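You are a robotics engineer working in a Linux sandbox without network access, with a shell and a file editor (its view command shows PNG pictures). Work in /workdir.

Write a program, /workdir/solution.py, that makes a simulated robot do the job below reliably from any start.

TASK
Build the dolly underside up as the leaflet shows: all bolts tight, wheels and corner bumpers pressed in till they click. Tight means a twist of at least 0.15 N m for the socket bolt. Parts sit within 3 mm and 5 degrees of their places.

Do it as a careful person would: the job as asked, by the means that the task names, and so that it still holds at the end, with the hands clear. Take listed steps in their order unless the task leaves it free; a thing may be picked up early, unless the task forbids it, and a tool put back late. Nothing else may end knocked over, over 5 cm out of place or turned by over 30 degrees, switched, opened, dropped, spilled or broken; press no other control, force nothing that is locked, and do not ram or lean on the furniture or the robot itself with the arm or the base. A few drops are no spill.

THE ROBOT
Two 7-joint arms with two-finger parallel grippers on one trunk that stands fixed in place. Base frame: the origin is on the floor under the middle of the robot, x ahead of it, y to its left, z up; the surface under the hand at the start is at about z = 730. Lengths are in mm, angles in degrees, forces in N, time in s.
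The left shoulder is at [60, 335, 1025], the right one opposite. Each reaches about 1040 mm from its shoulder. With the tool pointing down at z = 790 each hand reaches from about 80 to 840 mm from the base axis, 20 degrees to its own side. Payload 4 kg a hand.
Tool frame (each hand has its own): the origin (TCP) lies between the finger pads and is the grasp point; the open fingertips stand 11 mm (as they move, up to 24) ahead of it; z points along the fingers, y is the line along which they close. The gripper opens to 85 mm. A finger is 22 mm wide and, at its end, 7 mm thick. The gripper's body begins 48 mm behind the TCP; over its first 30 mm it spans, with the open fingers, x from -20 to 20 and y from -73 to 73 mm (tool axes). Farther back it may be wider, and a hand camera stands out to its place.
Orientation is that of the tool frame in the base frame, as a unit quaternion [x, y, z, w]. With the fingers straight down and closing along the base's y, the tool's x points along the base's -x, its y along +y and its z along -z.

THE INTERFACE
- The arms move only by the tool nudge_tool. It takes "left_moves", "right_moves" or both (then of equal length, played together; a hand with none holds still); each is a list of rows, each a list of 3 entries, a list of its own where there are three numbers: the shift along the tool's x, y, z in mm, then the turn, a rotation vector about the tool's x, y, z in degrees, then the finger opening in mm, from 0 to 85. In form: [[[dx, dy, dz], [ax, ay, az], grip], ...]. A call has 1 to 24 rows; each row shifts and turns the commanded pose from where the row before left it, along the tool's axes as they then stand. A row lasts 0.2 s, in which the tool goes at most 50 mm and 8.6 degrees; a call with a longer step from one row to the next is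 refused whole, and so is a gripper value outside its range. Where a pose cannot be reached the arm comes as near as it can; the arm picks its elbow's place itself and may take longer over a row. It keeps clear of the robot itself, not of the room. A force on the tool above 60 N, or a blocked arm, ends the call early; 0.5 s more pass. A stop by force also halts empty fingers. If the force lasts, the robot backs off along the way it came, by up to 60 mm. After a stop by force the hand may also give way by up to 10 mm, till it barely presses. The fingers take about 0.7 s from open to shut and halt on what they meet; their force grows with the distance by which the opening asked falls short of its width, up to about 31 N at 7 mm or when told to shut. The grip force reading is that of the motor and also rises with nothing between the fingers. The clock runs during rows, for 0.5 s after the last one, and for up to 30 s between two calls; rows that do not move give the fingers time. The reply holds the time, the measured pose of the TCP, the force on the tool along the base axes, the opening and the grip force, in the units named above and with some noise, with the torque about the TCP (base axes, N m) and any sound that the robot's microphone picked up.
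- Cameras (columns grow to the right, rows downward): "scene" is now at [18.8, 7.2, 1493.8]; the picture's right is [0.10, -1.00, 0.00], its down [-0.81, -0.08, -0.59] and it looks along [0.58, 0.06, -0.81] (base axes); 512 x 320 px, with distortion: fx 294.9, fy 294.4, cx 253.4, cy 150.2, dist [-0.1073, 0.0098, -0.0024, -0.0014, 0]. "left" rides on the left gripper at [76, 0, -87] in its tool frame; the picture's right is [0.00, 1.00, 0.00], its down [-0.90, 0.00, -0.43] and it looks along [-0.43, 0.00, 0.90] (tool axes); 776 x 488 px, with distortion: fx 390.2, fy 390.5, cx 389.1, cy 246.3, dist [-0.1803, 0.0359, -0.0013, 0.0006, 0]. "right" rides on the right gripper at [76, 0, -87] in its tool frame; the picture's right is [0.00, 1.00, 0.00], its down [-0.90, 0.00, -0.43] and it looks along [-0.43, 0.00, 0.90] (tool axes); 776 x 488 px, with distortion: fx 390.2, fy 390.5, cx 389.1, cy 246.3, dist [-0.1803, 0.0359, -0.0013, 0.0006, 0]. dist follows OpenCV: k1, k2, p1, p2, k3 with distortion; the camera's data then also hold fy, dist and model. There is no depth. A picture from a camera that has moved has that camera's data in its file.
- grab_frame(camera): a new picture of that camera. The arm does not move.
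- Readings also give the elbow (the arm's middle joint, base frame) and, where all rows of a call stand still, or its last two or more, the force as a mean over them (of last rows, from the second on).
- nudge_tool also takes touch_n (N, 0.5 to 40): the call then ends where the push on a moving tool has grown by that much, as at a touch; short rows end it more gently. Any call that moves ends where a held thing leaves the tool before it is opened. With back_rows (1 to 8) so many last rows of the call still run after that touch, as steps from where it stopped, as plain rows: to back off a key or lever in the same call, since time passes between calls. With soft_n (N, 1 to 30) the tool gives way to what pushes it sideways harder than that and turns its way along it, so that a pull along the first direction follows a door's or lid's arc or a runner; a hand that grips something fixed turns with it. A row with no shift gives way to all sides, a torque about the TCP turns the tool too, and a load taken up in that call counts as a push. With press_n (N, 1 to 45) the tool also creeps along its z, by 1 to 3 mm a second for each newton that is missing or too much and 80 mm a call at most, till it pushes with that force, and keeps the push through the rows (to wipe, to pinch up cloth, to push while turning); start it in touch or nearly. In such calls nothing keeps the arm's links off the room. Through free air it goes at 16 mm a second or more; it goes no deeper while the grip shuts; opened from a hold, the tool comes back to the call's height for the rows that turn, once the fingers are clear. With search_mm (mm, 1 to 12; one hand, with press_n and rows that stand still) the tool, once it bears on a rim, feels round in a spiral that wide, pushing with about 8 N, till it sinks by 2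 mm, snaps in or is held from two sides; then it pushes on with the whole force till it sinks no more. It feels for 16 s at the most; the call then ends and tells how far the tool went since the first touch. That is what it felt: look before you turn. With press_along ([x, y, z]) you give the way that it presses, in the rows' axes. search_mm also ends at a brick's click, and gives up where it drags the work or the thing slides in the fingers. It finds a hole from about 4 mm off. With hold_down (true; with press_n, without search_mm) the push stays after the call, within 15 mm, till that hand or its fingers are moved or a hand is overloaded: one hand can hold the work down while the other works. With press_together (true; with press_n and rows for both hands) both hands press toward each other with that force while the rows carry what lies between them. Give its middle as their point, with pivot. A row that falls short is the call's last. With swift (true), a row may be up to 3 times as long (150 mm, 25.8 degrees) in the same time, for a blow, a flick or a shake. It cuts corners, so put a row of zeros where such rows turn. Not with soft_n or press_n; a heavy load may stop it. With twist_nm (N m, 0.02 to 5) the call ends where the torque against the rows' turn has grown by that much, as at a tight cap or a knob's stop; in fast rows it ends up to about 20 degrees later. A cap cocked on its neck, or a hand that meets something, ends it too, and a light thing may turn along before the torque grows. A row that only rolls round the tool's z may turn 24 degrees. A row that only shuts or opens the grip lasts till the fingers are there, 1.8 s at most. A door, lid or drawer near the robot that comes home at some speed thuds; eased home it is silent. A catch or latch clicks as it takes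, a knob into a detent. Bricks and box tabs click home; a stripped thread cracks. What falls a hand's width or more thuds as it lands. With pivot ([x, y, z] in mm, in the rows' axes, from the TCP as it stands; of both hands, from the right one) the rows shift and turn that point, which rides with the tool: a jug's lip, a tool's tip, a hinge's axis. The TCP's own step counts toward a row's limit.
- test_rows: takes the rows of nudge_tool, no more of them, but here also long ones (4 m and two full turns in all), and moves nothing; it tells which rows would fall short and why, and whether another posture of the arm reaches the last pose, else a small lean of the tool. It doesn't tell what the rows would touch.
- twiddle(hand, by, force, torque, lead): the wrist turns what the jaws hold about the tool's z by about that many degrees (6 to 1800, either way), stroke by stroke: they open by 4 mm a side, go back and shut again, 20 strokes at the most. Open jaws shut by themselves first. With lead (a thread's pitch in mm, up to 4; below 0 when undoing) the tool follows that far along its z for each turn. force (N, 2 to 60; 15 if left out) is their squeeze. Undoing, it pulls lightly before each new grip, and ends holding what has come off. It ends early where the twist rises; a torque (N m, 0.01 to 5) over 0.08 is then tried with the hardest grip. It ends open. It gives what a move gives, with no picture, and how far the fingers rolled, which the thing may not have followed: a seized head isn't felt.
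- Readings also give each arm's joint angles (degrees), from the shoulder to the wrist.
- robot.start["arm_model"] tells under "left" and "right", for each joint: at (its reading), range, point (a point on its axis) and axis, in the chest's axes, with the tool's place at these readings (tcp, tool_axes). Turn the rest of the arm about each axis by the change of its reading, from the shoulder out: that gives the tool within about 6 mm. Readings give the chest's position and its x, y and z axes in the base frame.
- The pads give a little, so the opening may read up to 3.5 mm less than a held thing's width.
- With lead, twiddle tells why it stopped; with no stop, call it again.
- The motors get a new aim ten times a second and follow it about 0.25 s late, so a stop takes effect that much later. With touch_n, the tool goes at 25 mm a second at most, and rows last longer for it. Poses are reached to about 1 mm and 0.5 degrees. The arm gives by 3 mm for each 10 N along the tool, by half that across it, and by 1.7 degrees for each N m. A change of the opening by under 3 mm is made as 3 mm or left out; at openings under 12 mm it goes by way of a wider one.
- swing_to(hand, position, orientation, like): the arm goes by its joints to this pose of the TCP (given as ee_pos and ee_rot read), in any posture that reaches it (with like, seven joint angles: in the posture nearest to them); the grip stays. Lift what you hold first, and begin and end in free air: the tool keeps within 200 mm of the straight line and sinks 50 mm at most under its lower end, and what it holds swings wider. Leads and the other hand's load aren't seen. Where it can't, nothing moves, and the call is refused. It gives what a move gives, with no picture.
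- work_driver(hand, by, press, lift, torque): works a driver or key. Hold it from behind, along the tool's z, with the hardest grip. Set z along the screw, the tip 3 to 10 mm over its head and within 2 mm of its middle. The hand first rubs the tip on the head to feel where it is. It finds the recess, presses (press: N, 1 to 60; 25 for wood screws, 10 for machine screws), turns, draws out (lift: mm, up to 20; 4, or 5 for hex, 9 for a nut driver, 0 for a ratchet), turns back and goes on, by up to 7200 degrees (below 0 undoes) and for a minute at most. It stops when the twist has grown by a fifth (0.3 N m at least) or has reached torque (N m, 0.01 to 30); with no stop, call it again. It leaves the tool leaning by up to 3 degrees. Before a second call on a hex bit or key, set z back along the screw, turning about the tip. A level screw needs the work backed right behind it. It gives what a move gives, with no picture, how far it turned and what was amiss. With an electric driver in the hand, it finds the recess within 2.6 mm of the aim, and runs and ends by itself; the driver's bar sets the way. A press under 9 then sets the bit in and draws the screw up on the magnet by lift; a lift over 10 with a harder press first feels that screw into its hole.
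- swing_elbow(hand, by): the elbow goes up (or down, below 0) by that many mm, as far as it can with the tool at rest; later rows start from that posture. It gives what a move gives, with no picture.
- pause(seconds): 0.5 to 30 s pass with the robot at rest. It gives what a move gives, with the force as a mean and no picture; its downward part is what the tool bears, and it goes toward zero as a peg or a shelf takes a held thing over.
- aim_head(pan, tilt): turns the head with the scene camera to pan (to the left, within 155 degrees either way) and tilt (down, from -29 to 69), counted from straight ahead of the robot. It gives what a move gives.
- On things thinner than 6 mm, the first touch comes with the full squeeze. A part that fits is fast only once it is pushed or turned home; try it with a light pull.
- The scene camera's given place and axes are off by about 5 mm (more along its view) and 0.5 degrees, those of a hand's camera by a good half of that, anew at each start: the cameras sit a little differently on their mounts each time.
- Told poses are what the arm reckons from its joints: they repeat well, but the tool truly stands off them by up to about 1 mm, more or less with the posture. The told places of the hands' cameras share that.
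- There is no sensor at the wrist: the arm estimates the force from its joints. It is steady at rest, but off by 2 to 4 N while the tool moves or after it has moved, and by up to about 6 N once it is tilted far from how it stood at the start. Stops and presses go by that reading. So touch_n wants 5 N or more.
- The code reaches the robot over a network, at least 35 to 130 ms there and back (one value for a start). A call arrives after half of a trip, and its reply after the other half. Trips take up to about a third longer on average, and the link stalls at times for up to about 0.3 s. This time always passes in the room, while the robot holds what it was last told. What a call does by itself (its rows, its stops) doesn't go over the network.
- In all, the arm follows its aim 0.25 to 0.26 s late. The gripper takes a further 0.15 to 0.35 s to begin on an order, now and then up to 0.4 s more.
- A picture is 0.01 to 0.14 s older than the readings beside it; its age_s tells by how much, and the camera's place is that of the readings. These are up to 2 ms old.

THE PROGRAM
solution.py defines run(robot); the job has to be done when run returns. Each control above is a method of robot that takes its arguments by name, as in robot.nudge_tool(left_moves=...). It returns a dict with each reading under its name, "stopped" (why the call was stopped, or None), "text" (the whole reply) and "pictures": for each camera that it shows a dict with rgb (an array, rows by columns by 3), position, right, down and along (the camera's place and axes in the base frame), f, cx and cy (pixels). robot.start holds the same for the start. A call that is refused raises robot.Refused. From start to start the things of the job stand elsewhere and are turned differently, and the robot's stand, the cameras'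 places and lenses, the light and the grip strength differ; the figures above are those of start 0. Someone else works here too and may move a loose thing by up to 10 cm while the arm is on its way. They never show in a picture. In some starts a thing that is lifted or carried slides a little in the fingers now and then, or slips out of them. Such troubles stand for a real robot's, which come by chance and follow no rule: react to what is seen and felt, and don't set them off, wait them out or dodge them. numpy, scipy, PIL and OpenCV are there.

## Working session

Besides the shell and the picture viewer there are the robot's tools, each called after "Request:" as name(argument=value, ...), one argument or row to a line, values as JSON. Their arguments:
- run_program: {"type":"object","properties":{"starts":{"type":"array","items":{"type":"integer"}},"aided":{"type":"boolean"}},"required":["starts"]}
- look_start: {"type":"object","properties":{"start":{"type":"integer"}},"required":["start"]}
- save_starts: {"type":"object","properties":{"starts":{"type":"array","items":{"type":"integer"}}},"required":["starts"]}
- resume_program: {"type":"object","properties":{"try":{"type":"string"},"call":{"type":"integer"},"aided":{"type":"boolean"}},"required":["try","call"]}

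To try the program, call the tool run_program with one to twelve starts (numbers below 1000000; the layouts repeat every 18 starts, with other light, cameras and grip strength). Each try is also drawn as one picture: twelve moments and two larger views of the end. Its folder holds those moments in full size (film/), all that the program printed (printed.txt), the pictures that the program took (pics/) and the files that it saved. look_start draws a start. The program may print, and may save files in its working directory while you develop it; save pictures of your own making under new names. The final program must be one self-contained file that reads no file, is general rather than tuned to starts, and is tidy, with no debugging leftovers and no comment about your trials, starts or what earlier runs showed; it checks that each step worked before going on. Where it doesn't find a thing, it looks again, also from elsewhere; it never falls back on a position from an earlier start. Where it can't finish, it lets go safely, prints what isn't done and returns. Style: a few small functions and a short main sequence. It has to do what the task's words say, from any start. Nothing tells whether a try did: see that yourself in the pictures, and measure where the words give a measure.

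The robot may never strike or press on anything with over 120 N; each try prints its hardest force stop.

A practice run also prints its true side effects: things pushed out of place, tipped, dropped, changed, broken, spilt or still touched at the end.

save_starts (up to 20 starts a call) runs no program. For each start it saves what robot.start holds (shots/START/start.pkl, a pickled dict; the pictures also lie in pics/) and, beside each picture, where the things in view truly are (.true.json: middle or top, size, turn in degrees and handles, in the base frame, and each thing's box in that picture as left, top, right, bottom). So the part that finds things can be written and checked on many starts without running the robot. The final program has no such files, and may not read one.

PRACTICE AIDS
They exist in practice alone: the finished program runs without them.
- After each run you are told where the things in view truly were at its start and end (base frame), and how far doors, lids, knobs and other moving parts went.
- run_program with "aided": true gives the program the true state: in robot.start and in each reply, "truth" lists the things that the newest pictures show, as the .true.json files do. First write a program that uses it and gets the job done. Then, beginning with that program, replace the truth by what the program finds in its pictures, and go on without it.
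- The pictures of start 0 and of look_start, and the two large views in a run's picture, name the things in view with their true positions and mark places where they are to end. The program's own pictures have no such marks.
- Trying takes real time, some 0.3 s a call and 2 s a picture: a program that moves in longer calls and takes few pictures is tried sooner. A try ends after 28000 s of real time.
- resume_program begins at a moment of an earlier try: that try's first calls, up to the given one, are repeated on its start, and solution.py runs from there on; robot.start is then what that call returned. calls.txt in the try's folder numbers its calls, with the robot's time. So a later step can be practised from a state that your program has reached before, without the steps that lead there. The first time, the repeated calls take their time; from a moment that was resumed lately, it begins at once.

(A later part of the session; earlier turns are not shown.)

```bash
cd /workdir; ls; ls src dev bak; wc -l src/*.py; cat src/i_steps.py
```

```text
bak
dev
pics
runs
shots
solution.py
src
start0
view
bak:
final_s10.py
s10
s2
s3
s4
s5
s6
s7
s8
s9
src_0805

dev:
_res.py
base0.py
base1.py
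cal1.py
camu.py
cl.py
cl2.py
cl3.py
cl4.py
e1.py
e2.py
e3.py
e4.py
e5.py
e6.py
e7.py
e8.py
e9.py
ed.py
elb.py
fitshape.py
flip.py
holds.py
kin1.py
lg.sh
lib.py
m1.py
mk.sh
n1.py
only.py
pics.py
plain.py
rec.py
resume.py
sc.py
sc1.py
sc2.py
sc3.py
scatter.py
scatter2.py
shapes.py
sheet.py
show.py
stress.py
sv.py
sw.py
swstat.py
t1.py
t10.py
t11.py
t12.py
t2.py
t3.py
t4.py
t5.py
t6.py
t7.py
t8.py
t9.py
tr.sh
v0.py
wrap.py
x1.py

src:
a_geom.py
b_parts.py
c_view.py
d_arm.py
e_kinds.py
f_find.py
g_bench.py
h_plan.py
i_steps.py
  195 src/a_geom.py
   88 src/b_parts.py
  152 src/c_view.py
  178 src/d_arm.py
   99 src/e_kinds.py
  150 src/f_find.py
  235 src/g_bench.py
  145 src/h_plan.py
  315 src/i_steps.py
 1557 total


# ---------------------------------------------------------------- handling the parts

TWISTS = (0.25, 0.25, 0.25, 0.2, 0.2, 0.2, 0.17, 0.17)  # N m asked of a bolt, try by try
SNAPS = (38, 45)  # N with which a wheel or bumper is pressed home, try by try
ATTEMPTS = 8
SLIPS = [shift(x, 0, z) @ turn(swing * Y) for swing in (0, -12, 12, -26, 26)
         for x, z in ((0, 0), (3, 0), (-3, 0), (0, 3), (0, -3), (0, 7))]


def view_point(bench, spot):
    """An arm, and a tool pose that points at a spot from above."""
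    arm, tool = overhead(bench, spot + 100 * Z, 40, bench.obstacles(), 0)
    return arm, raised(tool, -95)


def look_over(bench, arm, tool, width, backs=((45, 70), (0, 45))):
    """Pictures of what lies ahead of a tool pose, one from each (side, back) offset.

    Where the hand can't stand there, it goes higher up, or is set upright and turned.
    """
    views, arm.grip = [], opening_for(width)
    for side, back in backs:
        poses, detours = [], []
        for aim in [tool, *frame(tool[:3, 3], -Z, tool[:3, 1]) @ ROUND[::3]]:
            for y, up in itertools.product((side, -side), (0, 20, 50, 90)):
                poses.append(arm.in_reach(raised(aim @ shift(-10, y, -min(back / -aim[2, 2], back + 50)), up)))
                detours.append(up / 25 + length(step_between(tool, aim)) / 6)
        costs = awkwardness(arm, np.array(poses), width, bench.obstacles()) + detours
        if np.isfinite(costs.min()):
            bench.travel(arm, poses[costs.argmin()])
            views.append(bench.look(arm))
    return views


def examine(bench, kind, part, arm, tool, width):
    """Looks at a loose part from close by, and corrects where it is known to lie."""
    views, deck = look_over(bench, arm, tool, width), bench.deck.pose
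    others, spot = bench.screens(part.middle, part), carry(inverse(deck), part.middle)
    found = [identify(kind, carry(deck, (*spot[:2], ground_level(spot))), deck, views, others)]
    if views:
        found.append(recognise(kind, part.pose, deck, views, others))
    sureness, seen = surest(found)
    if sureness < kind.sure:
        raise Trouble(f'the {kind.name} is not where it was')
    part.pose = seen.pose


def choose(bench, kind, seats):
    """A plan for the handiest part of a kind; parts that have fallen onto the deck go first."""
    parts = [part for part in bench.loose if part.shape is kind.shape]
    parts = [part for part in parts if ground_level(carry(inverse(bench.deck.pose), part.middle)) == 0] or parts
    plan = cheapest(plan_carry(bench, bench.arms, kind, part, seats) for part in parts)
    if not plan or plan.cost > AWKWARD:
        plan = cheapest(plan_any(bench, kind, part, seats) for part in parts)
    for part in parts:
        if not plan:
            examine(bench, kind, part, *view_point(bench, part.middle), 40)
            plan = plan_any(bench, kind, part, seats)
    if not plan:
        raise Trouble(f'no {kind.name} can be got at')
    return plan


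def pick(bench, plan):
    arm = plan.arm
    arm.grip = opening_for(plan.hold.width)
    bench.travel(arm, lifted(plan.grasp, 40), plan.part)
    if arm.feel(lifted(plan.grasp, 10)) > 4 or arm.feel(plan.grasp) > 3:
        raise Trouble('the fingers met something on the way down')
    miss = (inverse(arm.pose) @ plan.grasp)[:3, 3] * (1, 0, 1)
    arm.set_grip(plan.hold.width - 4 if plan.part.shape is BUMPER else 0)
    if not arm.holds_something():
        raise Trouble('the fingers closed on nothing')
    bench.loose.remove(plan.part)
    arm.load = Thing(plan.part.shape, shift(miss) @ plan.hold.pose)
    if arm.feel(raised(arm.pose, 20), 20) > 6 or not arm.holds_something():
        raise Trouble('the part did not come up')


def let_go(arm):
    arm.set_grip(min(opening_for(arm.opening + 1), 85))
    arm.load = None
    arm.follow(lifted(arm.pose, 40))


def lay_down(bench, arm, target):
    release = target @ inverse(arm.load.pose)
    bench.travel(arm, raised(release, 30))
    if not arm.at(raised(release, 30)):
        raise Trouble('the hand does not get over the place')
    arm.feel(release, 8)
    bench.loose.append(Thing(arm.load.shape, arm.pose @ arm.load.pose))
    let_go(arm)


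def fetch(bench, kind, corner):
    """Gets a part of that kind into a hand, held so that it can be put into its seat."""
    seats = spun(kind, bench.seat(kind, corner))
    for _ in range(6):
        draft = choose(bench, kind, seats)
        bench.last_grasp = draft.grasp
        examine(bench, kind, draft.part, draft.arm, draft.grasp, draft.hold.width)
        plan = plan_carry(bench, [draft.arm], kind, draft.part, spun(kind, draft.target), 4)
        if plan and plan.cost < draft.cost + 8:
            pick(bench, plan)
            if length(plan.target[:3, 3] - seats[0, :3, 3]) < 1:
                return plan
            lay_down(bench, plan.arm, plan.target)
            examine(bench, kind, bench.loose[-1], *view_point(bench, plan.target[:3, 3]), 40)
    raise Trouble(f'no {kind.name} could be picked up')


def see_load(arm, kind, view):
    """Corrects where the part is known to sit in the hand: it may have slid or swung between the pads."""
    squash = np.diag([0.98, (arm.opening + 35) / 72, 0.98, 1]) if kind is BUMPERS else np.eye(4)
    pads, expected = arm.pose @ shift((fingertip(arm.opening) - 4) * Z), arm.pose @ arm.load.pose @ squash
    slack, rarity = (2.5, 0.5, 2.5, 1.5, 8, 1.5), np.repeat((80, 250), 3)
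    fits = [locate(kind.shape, pads @ slip @ inverse(pads) @ expected, [view], slack, axes=arm.pose) for slip in SLIPS]
    held, match = max(fits, key=lambda entry: entry[1] - length(step_between(expected, entry[0]) / rarity))
    if match < kind.match:
        raise Trouble(f'the {kind.name} is not seen in the hand')
    arm.load.pose = inverse(arm.pose) @ held @ inverse(squash)


def take_aim(bench, plan, kind, corner):
    """From a look just above the seat, the tool pose that puts the part into it."""
    arm, deck, target = plan.arm, bench.deck.pose, plan.target
    for _ in range(4):
        bench.travel(arm, raised(target @ inverse(arm.load.pose), kind.entry + 12))
        view = bench.look(arm)
        if abs(arm.opening - plan.hold.width) > 3.5 or not arm.holds_something():
            raise Trouble(f'the {kind.name} is not held as it should be')
        if kind is BOLTS and locate(FORK, bench.seat(FORKS, corner), [view], (2, 2, 2, 3, 3, 3))[1] < 0.25:
            raise Trouble('the fork has left its pocket')
        see_load(arm, kind, view)
        others = [Thing(thing.shape, thing.pose, 0) for thing in bench.screens(target[:3, 3])]
        others.append(Thing(kind.shape, arm.pose @ arm.load.pose))
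        seen, match = locate(DECK, deck, [view], (1.5, 1.5, 0.5, 0.2, 0.2, 0.3), others)
        if match < DECK_MATCH:
            raise Trouble('the deck is not where it was')
        release = seen @ inverse(deck) @ target @ inverse(arm.load.pose)
        if arm.at(raised(release, kind.entry + 12)):
            return release
        target = handiest(bench, arm, spun(kind, target))
        if target is None:
            break
    raise Trouble(f'the {kind.name} has shifted too far in the hand')


def put_in(bench, plan, kind, corner):
    """Lowers the part into its seat, feeling round for it if need be."""
    arm = plan.arm
    for _ in range(2):
        release = take_aim(bench, plan, kind, corner)
        arm.follow(raised(release, kind.entry + 8))
        arm.feel(raised(release, kind.entry + 2))
        for options in ({}, {'search_mm': 3}, {'search_mm': 5}):
            arm.press(kind.push, **options)
            if kind is FORKS:
                arm.press(kind.push, *[shift(point) @ arm.pose for point in ring(2.5, 0, corners=12)], arm.pose)
            miss = step_between(release, arm.pose)
            if length(miss[:2]) > 7.5 or not arm.holds_something():
                break
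            if miss[2] < kind.play:
                bench.fitted[kind, corner] = Thing(kind.shape, bench.seat(kind, corner))
                return let_go(arm)
        arm.follow(raised(arm.pose, 15))
    raise Trouble(f'the {kind.name} does not go in')


def press_on(bench, part, force):
    """Presses on a part with shut fingers, and tells how far above its place it then stands."""
    top = np.r_[part.middle[:2], carry(part.pose, part.shape.corners)[:, 2].max()]
    arm, tool = overhead(bench, top, 0, bench.obstacles(part), 0.3)
    arm.grip = 0
    bench.travel(arm, raised(tool, 25))
    arm.feel(raised(tool, 5))
    arm.press(force)
    proud = arm.pose[2, 3] - tool[2, 3]
    arm.follow(raised(tool, 45))
    return proud


def tighten(bench, corner):
    """Turns a bolt that stands in its hole till its head is down and takes the full twist."""
    bolt = bench.fitted[BOLTS, corner]
    plate = bench.seat(BOLTS, corner)[:3, 3] - THREAD * Z
    arm, tool = overhead(bench, plate + 3 * Z, 13, bench.obstacles(bolt), 3)
    for twist in TWISTS:
        seen = bench.seated(BOLTS, corner, look_over(bench, arm, tool, 13, [(40, 45), (0, 25)]))
        if seen is None:
            raise Trouble('the bolt is not in its hole')
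        head, foot = carry(seen, [HEAD / 2 * Z, -THREAD * Z])
        grip = shift(*(head - plate)[:2], np.clip(seen[2, 3] - plate[2], 0, 4) - 1.4) @ tool
        bench.travel(arm, raised(grip, 20), bolt)
        if arm.feel(raised(grip, 8)) > 4 or arm.feel(grip) > 3:
            raise Trouble('the fingers do not get round the bolt')
        if angle(seen[:3, 2], Z) > 10:
            arm.set_grip(0)
            arm.feel(shift(*(foot - head)[:2], 0) @ grip)
        reply = arm.note(bench.robot.twiddle(hand=arm.side, by=1800, force=20, torque=twist, lead=PITCH))
        arm.grip = opening_for(13)
        arm.follow(raised(arm.pose, 25))
        if 'torque' in (reply['stopped'] or ''):
            bolt.pose = raised(bench.seat(BOLTS, corner), -THREAD)
            if press_on(bench, bolt, 8) < 2:
                return
    raise Trouble('the bolt does not get tight')


def click_home(bench, kind, corner, clicks):
    """Presses a part till it is heard to click, or stands at its place under the hardest push."""
    for force in SNAPS:
        if bench.clicks() > clicks:
            return
        proud = press_on(bench, bench.fitted[kind, corner], force)
    if bench.clicks() == clicks and abs(proud) > 2.5:
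        raise Trouble(f'the {kind.name} does not click home')


def install(bench, kind, corner):
    """Brings one part to its seat, makes it fast, and checks it."""
    clicks = bench.clicks()
    if (kind, corner) not in bench.fitted:
        plan = fetch(bench, kind, corner)
        clicks = bench.clicks()
        put_in(bench, plan, kind, corner)
        if kind is not BOLTS and bench.clicks() == clicks:
            views = look_over(bench, plan.arm, raised(plan.arm.pose, -40), plan.hold.width, [(0, 45), (45, 70)])
            if bench.seated(kind, corner, views) is None:
                raise Trouble(f'the {kind.name} is not in its seat')
    if kind is BOLTS:
        tighten(bench, corner)
    elif kind is not FORKS:
        click_home(bench, kind, corner, clicks)
    bench.done.add((kind, corner))
    bench.bad_grasps = []


def set_aside(bench, arm):
    """Lays what the hand holds on the mat: the usual way up, or as it hangs, or else close by without turning it."""
    kind = next(kind for kind in KINDS if kind.shape is arm.load.shape)
    part = Thing(kind.shape, arm.pose @ arm.load.pose)
    places = [handiest(bench, arm, all_spun(kind, resting_places(bench, part, rest)))
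              for rest in (kind.rests[0][0], part.attitude)]
    for place in places + resting_places(bench, part, part.attitude, part.middle[:2], AS_IT_IS):
        if arm.load and place is not None:
            with contextlib.suppress(Trouble):
                lay_down(bench, arm, place)
    if arm.load:
        raise Trouble(f'no place to lay the {kind.name} down')


def free_hands(bench):
    """Lays down whatever a hand still holds, and takes both hands away."""
    for arm in bench.arms:
        if arm.load:
            arm.feel(raised(arm.pose, 45), 20)
        if arm.load and arm.holds_something():
            set_aside(bench, arm)
        elif not arm.at(arm.parking):
            let_go(arm)
    for arm in bench.arms:
        bench.park(arm)


def recover(bench, step, jitter):
    """After a failed step: empties the hands, and finds out anew what lies where."""
    bench.bad_grasps.append(bench.last_grasp)
    free_hands(bench)
    views = bench.survey(jitter)
    bench.follow_deck(views)
    unbolted = [(FORKS, corner) for corner in CORNERS
                if (FORKS, corner) in bench.done and (BOLTS, corner) not in bench.fitted]
    for kind, corner in [step] + unbolted:
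        seat = bench.seat(kind, corner)
        if bench.seated(kind, corner, look_over(bench, *view_point(bench, seat[:3, 3]), 40)) is None:
            bench.fitted.pop((kind, corner), None)
            bench.done.discard((kind, corner))
        else:
            bench.fitted[kind, corner] = Thing(kind.shape, seat)
    bench.take_stock(views)


def build(bench):
    """Works through the leaflet's steps; after a failure it takes stock and tries again."""
    failures, shaken = [], False
    while bench.to_do() and failures.count(bench.to_do()[0]) < ATTEMPTS:
        step = bench.to_do()[0]
        try:
            if shaken:
                recover(bench, step, 25 * (len(failures) % 3 - 1))
            install(bench, *bench.to_do()[0])
            shaken = False
        except (Trouble, bench.robot.Refused) as trouble:
            print(f'{name_of(step)}: {trouble}')
            failures.append(step)
            shaken = True


def name_of(step):
    return f'{step[0].name} at corner {step[1]}'


def run(robot):
    bench = Bench(robot)
    try:
        bench.set_up()
        build(bench)
        free_hands(bench)
    except (Trouble, robot.Refused) as trouble:
        print('Stopped:', trouble)
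    print('Not done: ' + ', '.join(map(name_of, bench.to_do())) if bench.to_do() else 'The dolly is built.')
```

```bash
cd /workdir; cat src/a_geom.py src/b_parts.py src/c_view.py
```

```text
"""Builds the dolly as its leaflet shows: forks, bolts, wheels, then corner bumpers.

Lengths are in mm and angles in degrees. A pose is a 4x4 matrix, in the base frame unless told otherwise.
"""
import contextlib
import itertools
from collections import namedtuple

import cv2
import numpy as np
from scipy.spatial import ConvexHull
from scipy.spatial.transform import Rotation

X, Y, Z = np.eye(3)
WIDE = 20.0  # gaps wider than this are all alike


class Trouble(Exception):
    """A step has not worked; the caller may look again and retry."""


# ---------------------------------------------------------------- geometry

def unit(v):
    return v / np.maximum(np.linalg.norm(v, axis=-1, keepdims=True), 1e-9)


def length(v):
    return np.linalg.norm(v, axis=-1)


def angle(a, b):
    return np.degrees(np.arccos(np.clip(unit(a) @ unit(b), -1, 1)))


def shift(*by):
    pose = np.eye(4)
    pose[:3, 3] = np.ravel(by)
    return pose


def turn(vector):
    pose = np.eye(4)
    pose[:3, :3] = cv2.Rodrigues(np.radians(np.array(vector, float)))[0]
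    return pose


def raised(pose, height):
    return shift(height * Z) @ pose


def turn_of(pose):
    return Rotation.from_matrix(pose[..., :3, :3]).as_rotvec(degrees=True)


def frame(origin, z, y=None):
    """The pose at origin with the given z axis and a y axis as near to y as can be."""
    z = unit(np.array(z, float))
    x = unit(np.cross(np.eye(3)[np.argmin(abs(z))] if y is None else y, z))
    pose = shift(origin)
    pose[:3, :3] = np.c_[x, np.cross(z, x), z]
    return pose


def inverse(pose):
    return np.linalg.inv(pose)


def carry(pose, points):
    return np.asarray(points, float) @ np.swapaxes(pose[..., :3, :3], -1, -2) + (
        pose[:3, 3] if pose.ndim == 2 else pose[..., None, :3, 3])


def nudged(pose, step):
    """The pose shifted by step[:3] and turned about its own origin by step[3:]."""
    out = turn(step[3:]) @ pose
    out[:3, 3] = pose[:3, 3] + step[:3]
    return out


def step_between(a, b):
    return np.r_[b[:3, 3] - a[:3, 3], turn_of(b @ inverse(a))]


def ring(radius, z, centre=(0, 0), corners=32):
    a = np.arange(corners) * 2 * np.pi / corners
    return np.c_[centre[0] + radius * np.cos(a), centre[1] + radius * np.sin(a), np.full(corners, z)]


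def box(x, y, z):
    return np.array(list(itertools.product(x, y, z)), float)


def lathe(*profile, centre=(0, 0)):
    return np.vstack([ring(radius, z, centre) for radius, z in profile])


def slab(half_x, half_y, radius, z):
    corners = box((radius - half_x, half_x - radius), (radius - half_y, half_y - radius), z)
    return (corners[:, None] + ring(radius, 0, corners=12)).reshape(-1, 3)


def rim(points, facing):
    """Edge rows (start, end, two face normals) for the rim of a recess; points run anticlockwise."""
    ends = np.roll(points, -1, 0)
    up = np.tile(facing, (len(points), 1))
    return np.stack([points, ends, up, unit(np.cross(Z, ends - points))], 1)


class Shape:
    """A rigid body made of convex pieces, with the edges that a camera can see of it."""

    def __init__(self, *pieces, rims=()):
        self.corners = np.vstack(pieces)
        self.pieces, self.planes, edges = pieces, [], list(rims)
        bevels = unit(np.delete(box(*[(-1, 0, 1)] * 3), 13, 0))
        for points in pieces:
            hull = ConvexHull(points)
            planes = np.vstack([hull.equations, np.c_[bevels, -(points @ bevels.T).max(0)]])
            self.planes.append(np.unique(planes.round(4), axis=0))
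            normals = hull.equations[:, :3]
            edges.append([[*points[np.delete(hull.simplices[i], k)], normals[i], normals[j]]
                          for i, row in enumerate(hull.neighbors) for k, j in enumerate(row)
                          if i < j and normals[i] @ normals[j] < 0.9999])
        self.edges = np.concatenate(edges)
        dots = np.linspace(self.edges[:, 0], self.edges[:, 1], 7).reshape(-1, 3)
        self.balls = np.pad(dots[np.unique(dots // 6, axis=0, return_index=True)[1]], ((0, 0), (0, 1)))
        self.middle = (self.corners.min(0) + self.corners.max(0)) / 2
        self.radius = length(self.corners - self.middle).max()

    def gaps(self, centres, radii):
        """How far balls stay clear of the body, up to WIDE; below zero where they cut into it."""
        gaps = np.full(len(centres), WIDE)
        for points, planes in zip(self.pieces, self.planes):
            near = np.maximum(points.min(0) - centres, centres - points.max(0)).max(1) - radii < gaps
            gaps[near] = np.minimum(gaps[near], (centres[near] @ planes[:, :3].T + planes[:, 3]).max(1) - radii[near])
        return gaps

    def hides(self, points, eye, grown=-0.15):
        """Which points the body, grown by so much, hides from an eye."""
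        hidden = np.zeros(len(points), bool)
        for planes in self.planes:
            near = points @ planes[:, :3].T + planes[:, 3] - grown
            rate = planes[:, :3] @ eye + planes[:, 3] - grown - near
            cut = -near / np.where(abs(rate) < 1e-9, 1e-9, rate)
            enter = np.where(rate < 0, cut, 0).max(1).clip(0)
            hidden |= enter < np.where(rate >= 0, cut, 1).min(1)
        return hidden

    def outline(self, eye, spacing, creases=True):
        """Points and tangents along the edges seen from an eye in the body's own frame."""
        start, end, first, second = np.moveaxis(self.edges, 1, 0)
        front = [np.sum(normal * (eye - start), 1) > 0 for normal in (first, second)]
        sharp = np.sum(first * second, 1) < (0.5 if creases else -2)
        seen = (front[0] != front[1]) | (front[0] & sharp)
        start, along = start[seen], (end - start)[seen]
        total = np.r_[0, np.cumsum(length(along))]
        marks = np.arange(spacing / 2, total[-1], spacing)
        index = np.searchsorted(total, marks) - 1
        tangents = unit(along[index])
        points = start[index] + tangents * (marks - total[index])[:, None]
        free = ~self.hides(points, eye)
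        return points[free], tangents[free]


class Thing:
    """A shape at a pose; blur is how far off that may be."""

    def __init__(self, shape, pose, blur=0.8):
        self.shape, self.pose, self.blur = shape, pose, blur

    @property
    def middle(self):
        return carry(self.pose, self.shape.middle)

    @property
    def attitude(self):
        return shift(-self.pose[:3, 3]) @ self.pose

    def hides(self, points, eye):
        back = inverse(self.pose)
        return self.shape.hides(carry(back, points), carry(back, eye), self.blur)


def room(poses, balls, things):
    """How far the balls, carried by each pose, stay clear of the things."""
    centres = carry(np.array(poses), balls[:, :3])
    gaps, radii = np.full(centres.shape[:2], WIDE), np.broadcast_to(balls[:, 3], centres.shape[:2])
    for thing in things:
        corners = carry(thing.pose, thing.shape.corners)
        near = (centres[..., 2] - radii < corners[:, 2].max() + WIDE) & (gaps.min(1) > -3)[:, None]
        outside = np.maximum(corners.min(0) - centres[near], centres[near] - corners.max(0)).max(1)
        near[near] = outside < radii[near] + WIDE
        gaps[near] = np.minimum(gaps[near], thing.shape.gaps(carry(inverse(thing.pose), centres[near]), radii[near]))
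    return gaps.min(1)


# ---------------------------------------------------------------- what the kit and the hand look like

CORNERS = [(1, -1), (1, 1), (-1, -1), (-1, 1)]
POCKET, PIN, POCKET_DEPTH, PIN_HEIGHT = np.array([58, 86]), np.array([98, 143]), 5, 15
DECK_THICK, MAT_THICK = 18, 12
PLATE, FORK_HOLE, FORK_EARS, EAR_TOP, AXLE_SEAT = 5, 27, -19, 44, 34
HEAD, SHANK, THREAD, PITCH = 8, 16, 7, 1.25


def fork_shape():
    """Origin under the plate's middle, x toward the bolt hole, z up along the ears."""
    def level(xs, ys, z):
        return box(FORK_EARS + np.array(xs), ys, [z])

    pieces, slot = [slab(40.6, 21.8, 2.7, (0, PLATE))], 30
    for ys in ((11.7, 15.4), (-11.7, -15.4)):
        pieces.append(np.vstack([level((-18.8, 18.8), ys, PLATE), level((-13.8, 13.8), ys, slot)]))
        for s in (1, -1):
            pieces.append(np.vstack([level((4.5 * s, 13.8 * s), ys, slot), level([4.5 * s], ys, EAR_TOP - 3),
                                     level((6 * s, 11 * s), ys, EAR_TOP)]))
    shape = Shape(*pieces, rims=[rim(ring(4.6, PLATE, (FORK_HOLE, 0)), Z)])
    shape.edges = shape.edges[(shape.edges[:, :2, 2] != slot).any(1)]
    return shape


def deck_shape():
    """Origin in the middle of the upper face, y along its length."""
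    rims, pins = [], []
    for corner in CORNERS:
        x, y = POCKET * corner
        rims.append(rim(box((x - 22.8, x + 22.8), (y - 41.8, y + 41.8), [0])[[3, 1, 0, 2]], Z))
        hole = rim(ring(4, -POCKET_DEPTH, (x, y - FORK_HOLE * corner[1])), Z)
        hole[:, 3] = -Z
        rims.append(hole)
        pins.append(lathe((5, 0), (5, PIN_HEIGHT - 1), (4, PIN_HEIGHT), centre=PIN * corner))
    return Shape(slab(110, 155, 12, (-DECK_THICK, 0)), *pins, rims=rims)


def round_rims(radius, height):
    return [rim(ring(radius, s * height), s * Z) for s in (1, -1)]


DECK, FORK = deck_shape(), fork_shape()
BOLT = Shape(lathe((6.5, 0), (6.5, HEAD - 0.6), (5.9, HEAD)), lathe((3.9, 0), (3.9, 1 - SHANK), (2.9, -SHANK)))
WHEEL = Shape(lathe((23, -10), (25, -8.2), (25, 8.2), (23, 10)), lathe((3.8, -16.3), (3.8, 16.3)),
              rims=round_rims(17, 10))
BUMPER = Shape(lathe((16, -8), (18, -6), (18, 6), (16, 8)), rims=round_rims(5, 8))

# The table with its mat, the deck's nest, the racks and the tool stand, all in the deck's frame.
TABLE_TOP, MAT_TOP = -DECK_THICK - MAT_THICK, -DECK_THICK
TABLE = Shape(box((-240, 500), (-650, 650), (-70, TABLE_TOP)), box((-225, 145), (-450, 450), (TABLE_TOP, MAT_TOP)))
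JIG = Shape(box((-122, 122), (-70, 70), (MAT_TOP, -8)), box((-50, 50), (-167, 167), (MAT_TOP, -8)),
            box((-148, 22), (-228.5, -202), (MAT_TOP, -4)), box((79, 111), (-251, -219), (MAT_TOP, 80)),
            box((80, 110), (-282, -188), (75, 108)),
            *[box((x - 11, x + 11), (y, y + 7), (MAT_TOP, -13)) for x in (-140, -68, 4, 76) for y in (363, 400)])
BARE_MAT = box(np.arange(-215, 136, 10), np.arange(-440, 441, 10), [MAT_TOP])
BARE_MAT = BARE_MAT[(abs(BARE_MAT[:, :2]) > (130, 180)).any(1)]

# The leaflet's sheet, and the room that is left to it and its stand; the origin is under the sheet's lower edge.
SHEET = carry(shift(4 * Z) @ turn(30 * Y), box([0], (-210, 210), (0, 298)))
LEAFLET = Shape(np.vstack([box((-8, 200), (-214, 214), [0]), box((70, 200), (-214, 214), [280])]))


def fingertip(opening):
    """How far the fingertips stand ahead of the TCP."""
    return 57.2 * np.sqrt(1 - ((opening / 2 - 5) / 57.2) ** 2) - 32.9


def chain(start, end, radius, count):
    return np.c_[np.linspace(start, end, count), np.full(count, radius)]


def hand_balls(opening):
    """Balls (x, y, z, radius) that fill the fingers, gripper, cameras and wrist, in the tool frame."""
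    y, tip = opening / 2, fingertip(opening)
    knuckle = (54 + opening / 25, -64 - opening / 4)
    side = [chain((x, y + 3.5, tip - 3.5), (x, y + 3.5, tip - 34), 3.5, 7) for x in (-7.5, -2.5, 2.5, 7.5)]
    side += [chain((x, y + 1, tip - 1), (x, y + 6, tip - 1), 1, 2) for x in (-10, 10)]
    side += [chain((x, y + 9, tip - 10), (x, y + 11, tip - 36), 5, 5) for x in (-3, 3)]
    for x in (-7, 7):
        side += [chain((x, y + 21, tip - 48), (x, *knuckle), 12, 5),
                 chain((1.5 * x, y + 7, tip - 46), (1.5 * x, 15, -72), 9, 5)]
    side += [chain((0, 22, -68), (0, 24, -90), 23, 2), chain((35, 30, -150), (52, 30, -150), 20, 2)]
    side = np.vstack(side)
    return np.vstack([side, side * (1, -1, 1, 1), [(0, 0, -70, 22), (52, 0, -150, 20), (80, 0, -95, 25)],
                      chain((0, 0, -118), (0, 0, -330), 45, 7)])


# ---------------------------------------------------------------- pictures

OPPONENT = np.array([[1 / 3, 1 / 3, 1 / 3], [-0.8, 1.6, -0.8], [0.8, 0, -0.8]], np.float32)
FAINT = 0.04  # the relative change of colour at an edge that is just seen


def sample(image, pixels):
    pixels = pixels.astype(np.float32)
    return cv2.remap(image, pixels[..., 0], pixels[..., 1], cv2.INTER_CUBIC, borderMode=cv2.BORDER_REPLICATE)


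class View:
    """A picture with its camera's pose and, from a hand camera, the hand that stands in the way."""

    def __init__(self, picture, arm=None):
        self.rgb, self.mat = picture['rgb'], None
        self.told = self.pose = frame(picture['position'], picture['along'], picture['down'])
        self.matrix = np.array([[picture['f'], 0, picture['cx']], [0, picture['fy'], picture['cy']], [0, 0, 1]])
        self.dist = np.array(picture['dist'], float)
        colours = self.rgb.astype(np.float32) @ OPPONENT.T
        self.colours = np.dstack([cv2.GaussianBlur(colours[..., 0], (0, 0), 0.6),
                                  cv2.GaussianBlur(colours[..., 1:], (0, 0), 1.0)])
        self.free = np.zeros(self.rgb.shape[:2], np.uint8)
        self.free[3:-3, 3:-3] = 1
        if arm:
            self.pose = self.told @ arm.lens_error
            self.tool = self.told @ inverse(arm.lens)
            self.opening = arm.opening
            for *centre, radius in hand_balls(arm.opening):
                centre = carry(self.tool, centre)
                if (centre - self.eye) @ self.pose[:3, 2] > 50:
                    spot = self.pixels(centre).astype(int).tolist()
                    cv2.circle(self.free, spot, int((radius + 1.2) / self.grain(centre)) + 1, 0, -1)

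    @property
    def eye(self):
        return self.pose[:3, 3]

    def grain(self, point):
        """The size of a pixel at that point."""
        return length(point - self.eye) / self.matrix[0, 0]

    def pixels(self, points):
        local = (points - self.eye) @ self.pose[:3, :3]
        x, y = (local[..., i] / np.maximum(local[..., 2], 1) for i in (0, 1))
        square = np.minimum(x * x + y * y, 3)
        k1, k2, p1, p2, k3 = self.dist
        bend = 1 + square * (k1 + square * (k2 + square * k3))
        bent = np.stack([x * bend + 2 * p1 * x * y + p2 * (square + 2 * x * x),
                         y * bend + 2 * p2 * x * y + p1 * (square + 2 * y * y)], -1)
        return bent * np.diag(self.matrix)[:2] + self.matrix[:2, 2]

    def shows(self, pixels):
        u, v = np.moveaxis(np.clip(pixels, 0, np.array(self.free.shape[::-1]) - 1).astype(int), -1, 0)
        return self.free[v, u] > 0

    def sees(self, points):
        return self.shows(self.pixels(points)) & ((points - self.eye) @ self.pose[:3, 2] > 30)

    def logs(self, pixels):
        return np.log((sample(self.colours, pixels) @ np.linalg.inv(OPPONENT).T).clip(0) + 6)

    def tinted(self, pixels, colour):
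        """Which pixels pass a test of lightness, redness and blueness, all reckoned against the mat."""
        logs = self.logs(pixels) - self.mat
        return colour(logs.mean(-1), logs[..., 0] - logs[..., 1], logs[..., 2] - logs[..., 1])

    def strange(self, pixels, things):
        """Which pixels lie at an edge that the known things don't account for."""
        known = 1 - self.free
        for thing in things:
            for u, v in self.outline(thing.shape, thing.pose, spacing=1)[1].astype(int).tolist():
                cv2.circle(known, (u, v), 4, 1, -1)
            for piece in thing.shape.pieces:
                corners = carry(thing.pose, piece)
                if np.ptp(piece, axis=0).max() < 200 and self.sees(corners).any():
                    cv2.fillConvexPoly(known, cv2.convexHull(self.pixels(corners).astype(np.int32)), 1)
        colours = cv2.GaussianBlur(self.colours, (0, 0), 1)
        changes = np.sum(np.square(np.gradient(colours, axis=(0, 1)) / (colours[..., :1] + 30)), (0, -1))
        edges = (changes > (FAINT / 2) ** 2) & (cv2.dilate(known, np.ones((7, 7))) == 0)
        return sample(cv2.dilate(edges.astype(np.float32), np.ones((7, 7))), pixels) > 0.5

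    def edges(self, pixels, normals, reach):
        """For each pixel, the places along its normal where the colour changes, and how surely it does."""
        offsets = np.arange(-reach - 1, reach + 1.1, 0.5)
        lines = pixels[:, None] + offsets[:, None] * normals[:, None]
        colours = sum(sample(self.colours, lines + side * normals[:, None, ::-1] * (1, -1)) for side in (-1, 0, 1)) / 3
        change = length(colours[:, 2:] - colours[:, :-2])
        before, here, after = change[:, :-2], change[:, 1:-1], change[:, 2:]
        places = offsets[2:-2] + 0.25 * (before - after) / np.minimum(before - 2 * here + after, -1e-6)
        peaks = (here > before) & (here >= after) & self.shows(lines[:, 2:-2])
        return np.where(peaks, places, 0), peaks * here ** 2 / (here ** 2 + (FAINT * (colours[:, 2:-2, 0] + 20)) ** 2)

    def outline(self, shape, pose, others=(), spacing=3):
        """The shape's edge points in sight (in its own frame), with their pixels and normals in the picture."""
        spacing = max(spacing * self.grain(carry(pose, shape.middle)), shape.radius / 80)
        points, tangents = shape.outline(carry(inverse(pose), self.eye), spacing)
        placed = carry(pose, points)
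        pixels = self.pixels(placed)
        seen = self.sees(placed)
        for other in others:
            seen[seen] = ~other.hides(placed[seen], self.eye)
        along = unit(self.pixels(carry(pose, points + tangents / 5)) - pixels)
        return points[seen], pixels[seen], along[seen, ::-1] * (1, -1)


def fit(shape, views, model, slack, reach, others=()):
    """Lays the shape's edges on those in the views.

    model(step, view) gives the shape's pose, slack how far each entry of step may be from zero, and reach how
    far off (mm) the edges may lie. Returns the step and the share of the outline that the views bear out.
    """
    step = np.zeros(len(slack))
    for narrowing in (1, 0.6, 0.3, 0.1, 0):
        rates, places, surenesses, widths = [], [], [], []
        for view in views:
            pose = model(step, view)
            points, pixels, normals = view.outline(shape, pose, others)
            if len(points):
                width = min(1.5 + narrowing * reach / view.grain(carry(pose, points).mean(0)), 14)
                found = view.edges(pixels, normals, 14 * narrowing + 2)
                moved = [view.pixels(carry(model(step + tiny, view), points)) for tiny in np.eye(len(step)) / 100]
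                rates.append(100 * np.sum((moved - pixels) * normals, -1).T)
                places.append(found[0]), surenesses.append(found[1]), widths.append(np.full(len(points), width))
        if sum(map(len, rates)) < 12:
            return step, 0
        rates, places, surenesses, widths = map(np.concatenate, (rates, places, surenesses, widths))
        change, stiffness = np.zeros(len(step)), np.diag(1 / np.square(slack))
        for share in (0.8, 0.7, 0.6, 0.5, 0.4):
            misses = (places - (rates @ change)[:, None]) / (share * widths[:, None])
            support = surenesses * np.exp(-0.5 * misses ** 2)
            weighted = rates.T * support.max(1) / (share * widths) ** 2 / 4
            nearest = places[np.arange(len(places)), support.argmax(1)]
            change = np.linalg.solve(weighted @ rates + stiffness, weighted @ nearest - stiffness @ step)
        step += change
    return step, support.max(1).mean()


def locate(shape, pose, views, slack, others=(), axes=np.eye(4)):
    """The shape's pose as the views show it, and how well it fits.

    slack tells how far that may be from the given pose: in mm along, and in degrees about, the axes.
    """
    middle = inverse(axes) @ pose @ shift(shape.middle)

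    def model(step, _):
        return axes @ nudged(middle, step) @ shift(-shape.middle)

    step, match = fit(shape, views, model, slack, min(max(slack[:3]) + max(slack[3:]) / 10, 8), others)
    return model(step, None), match
```

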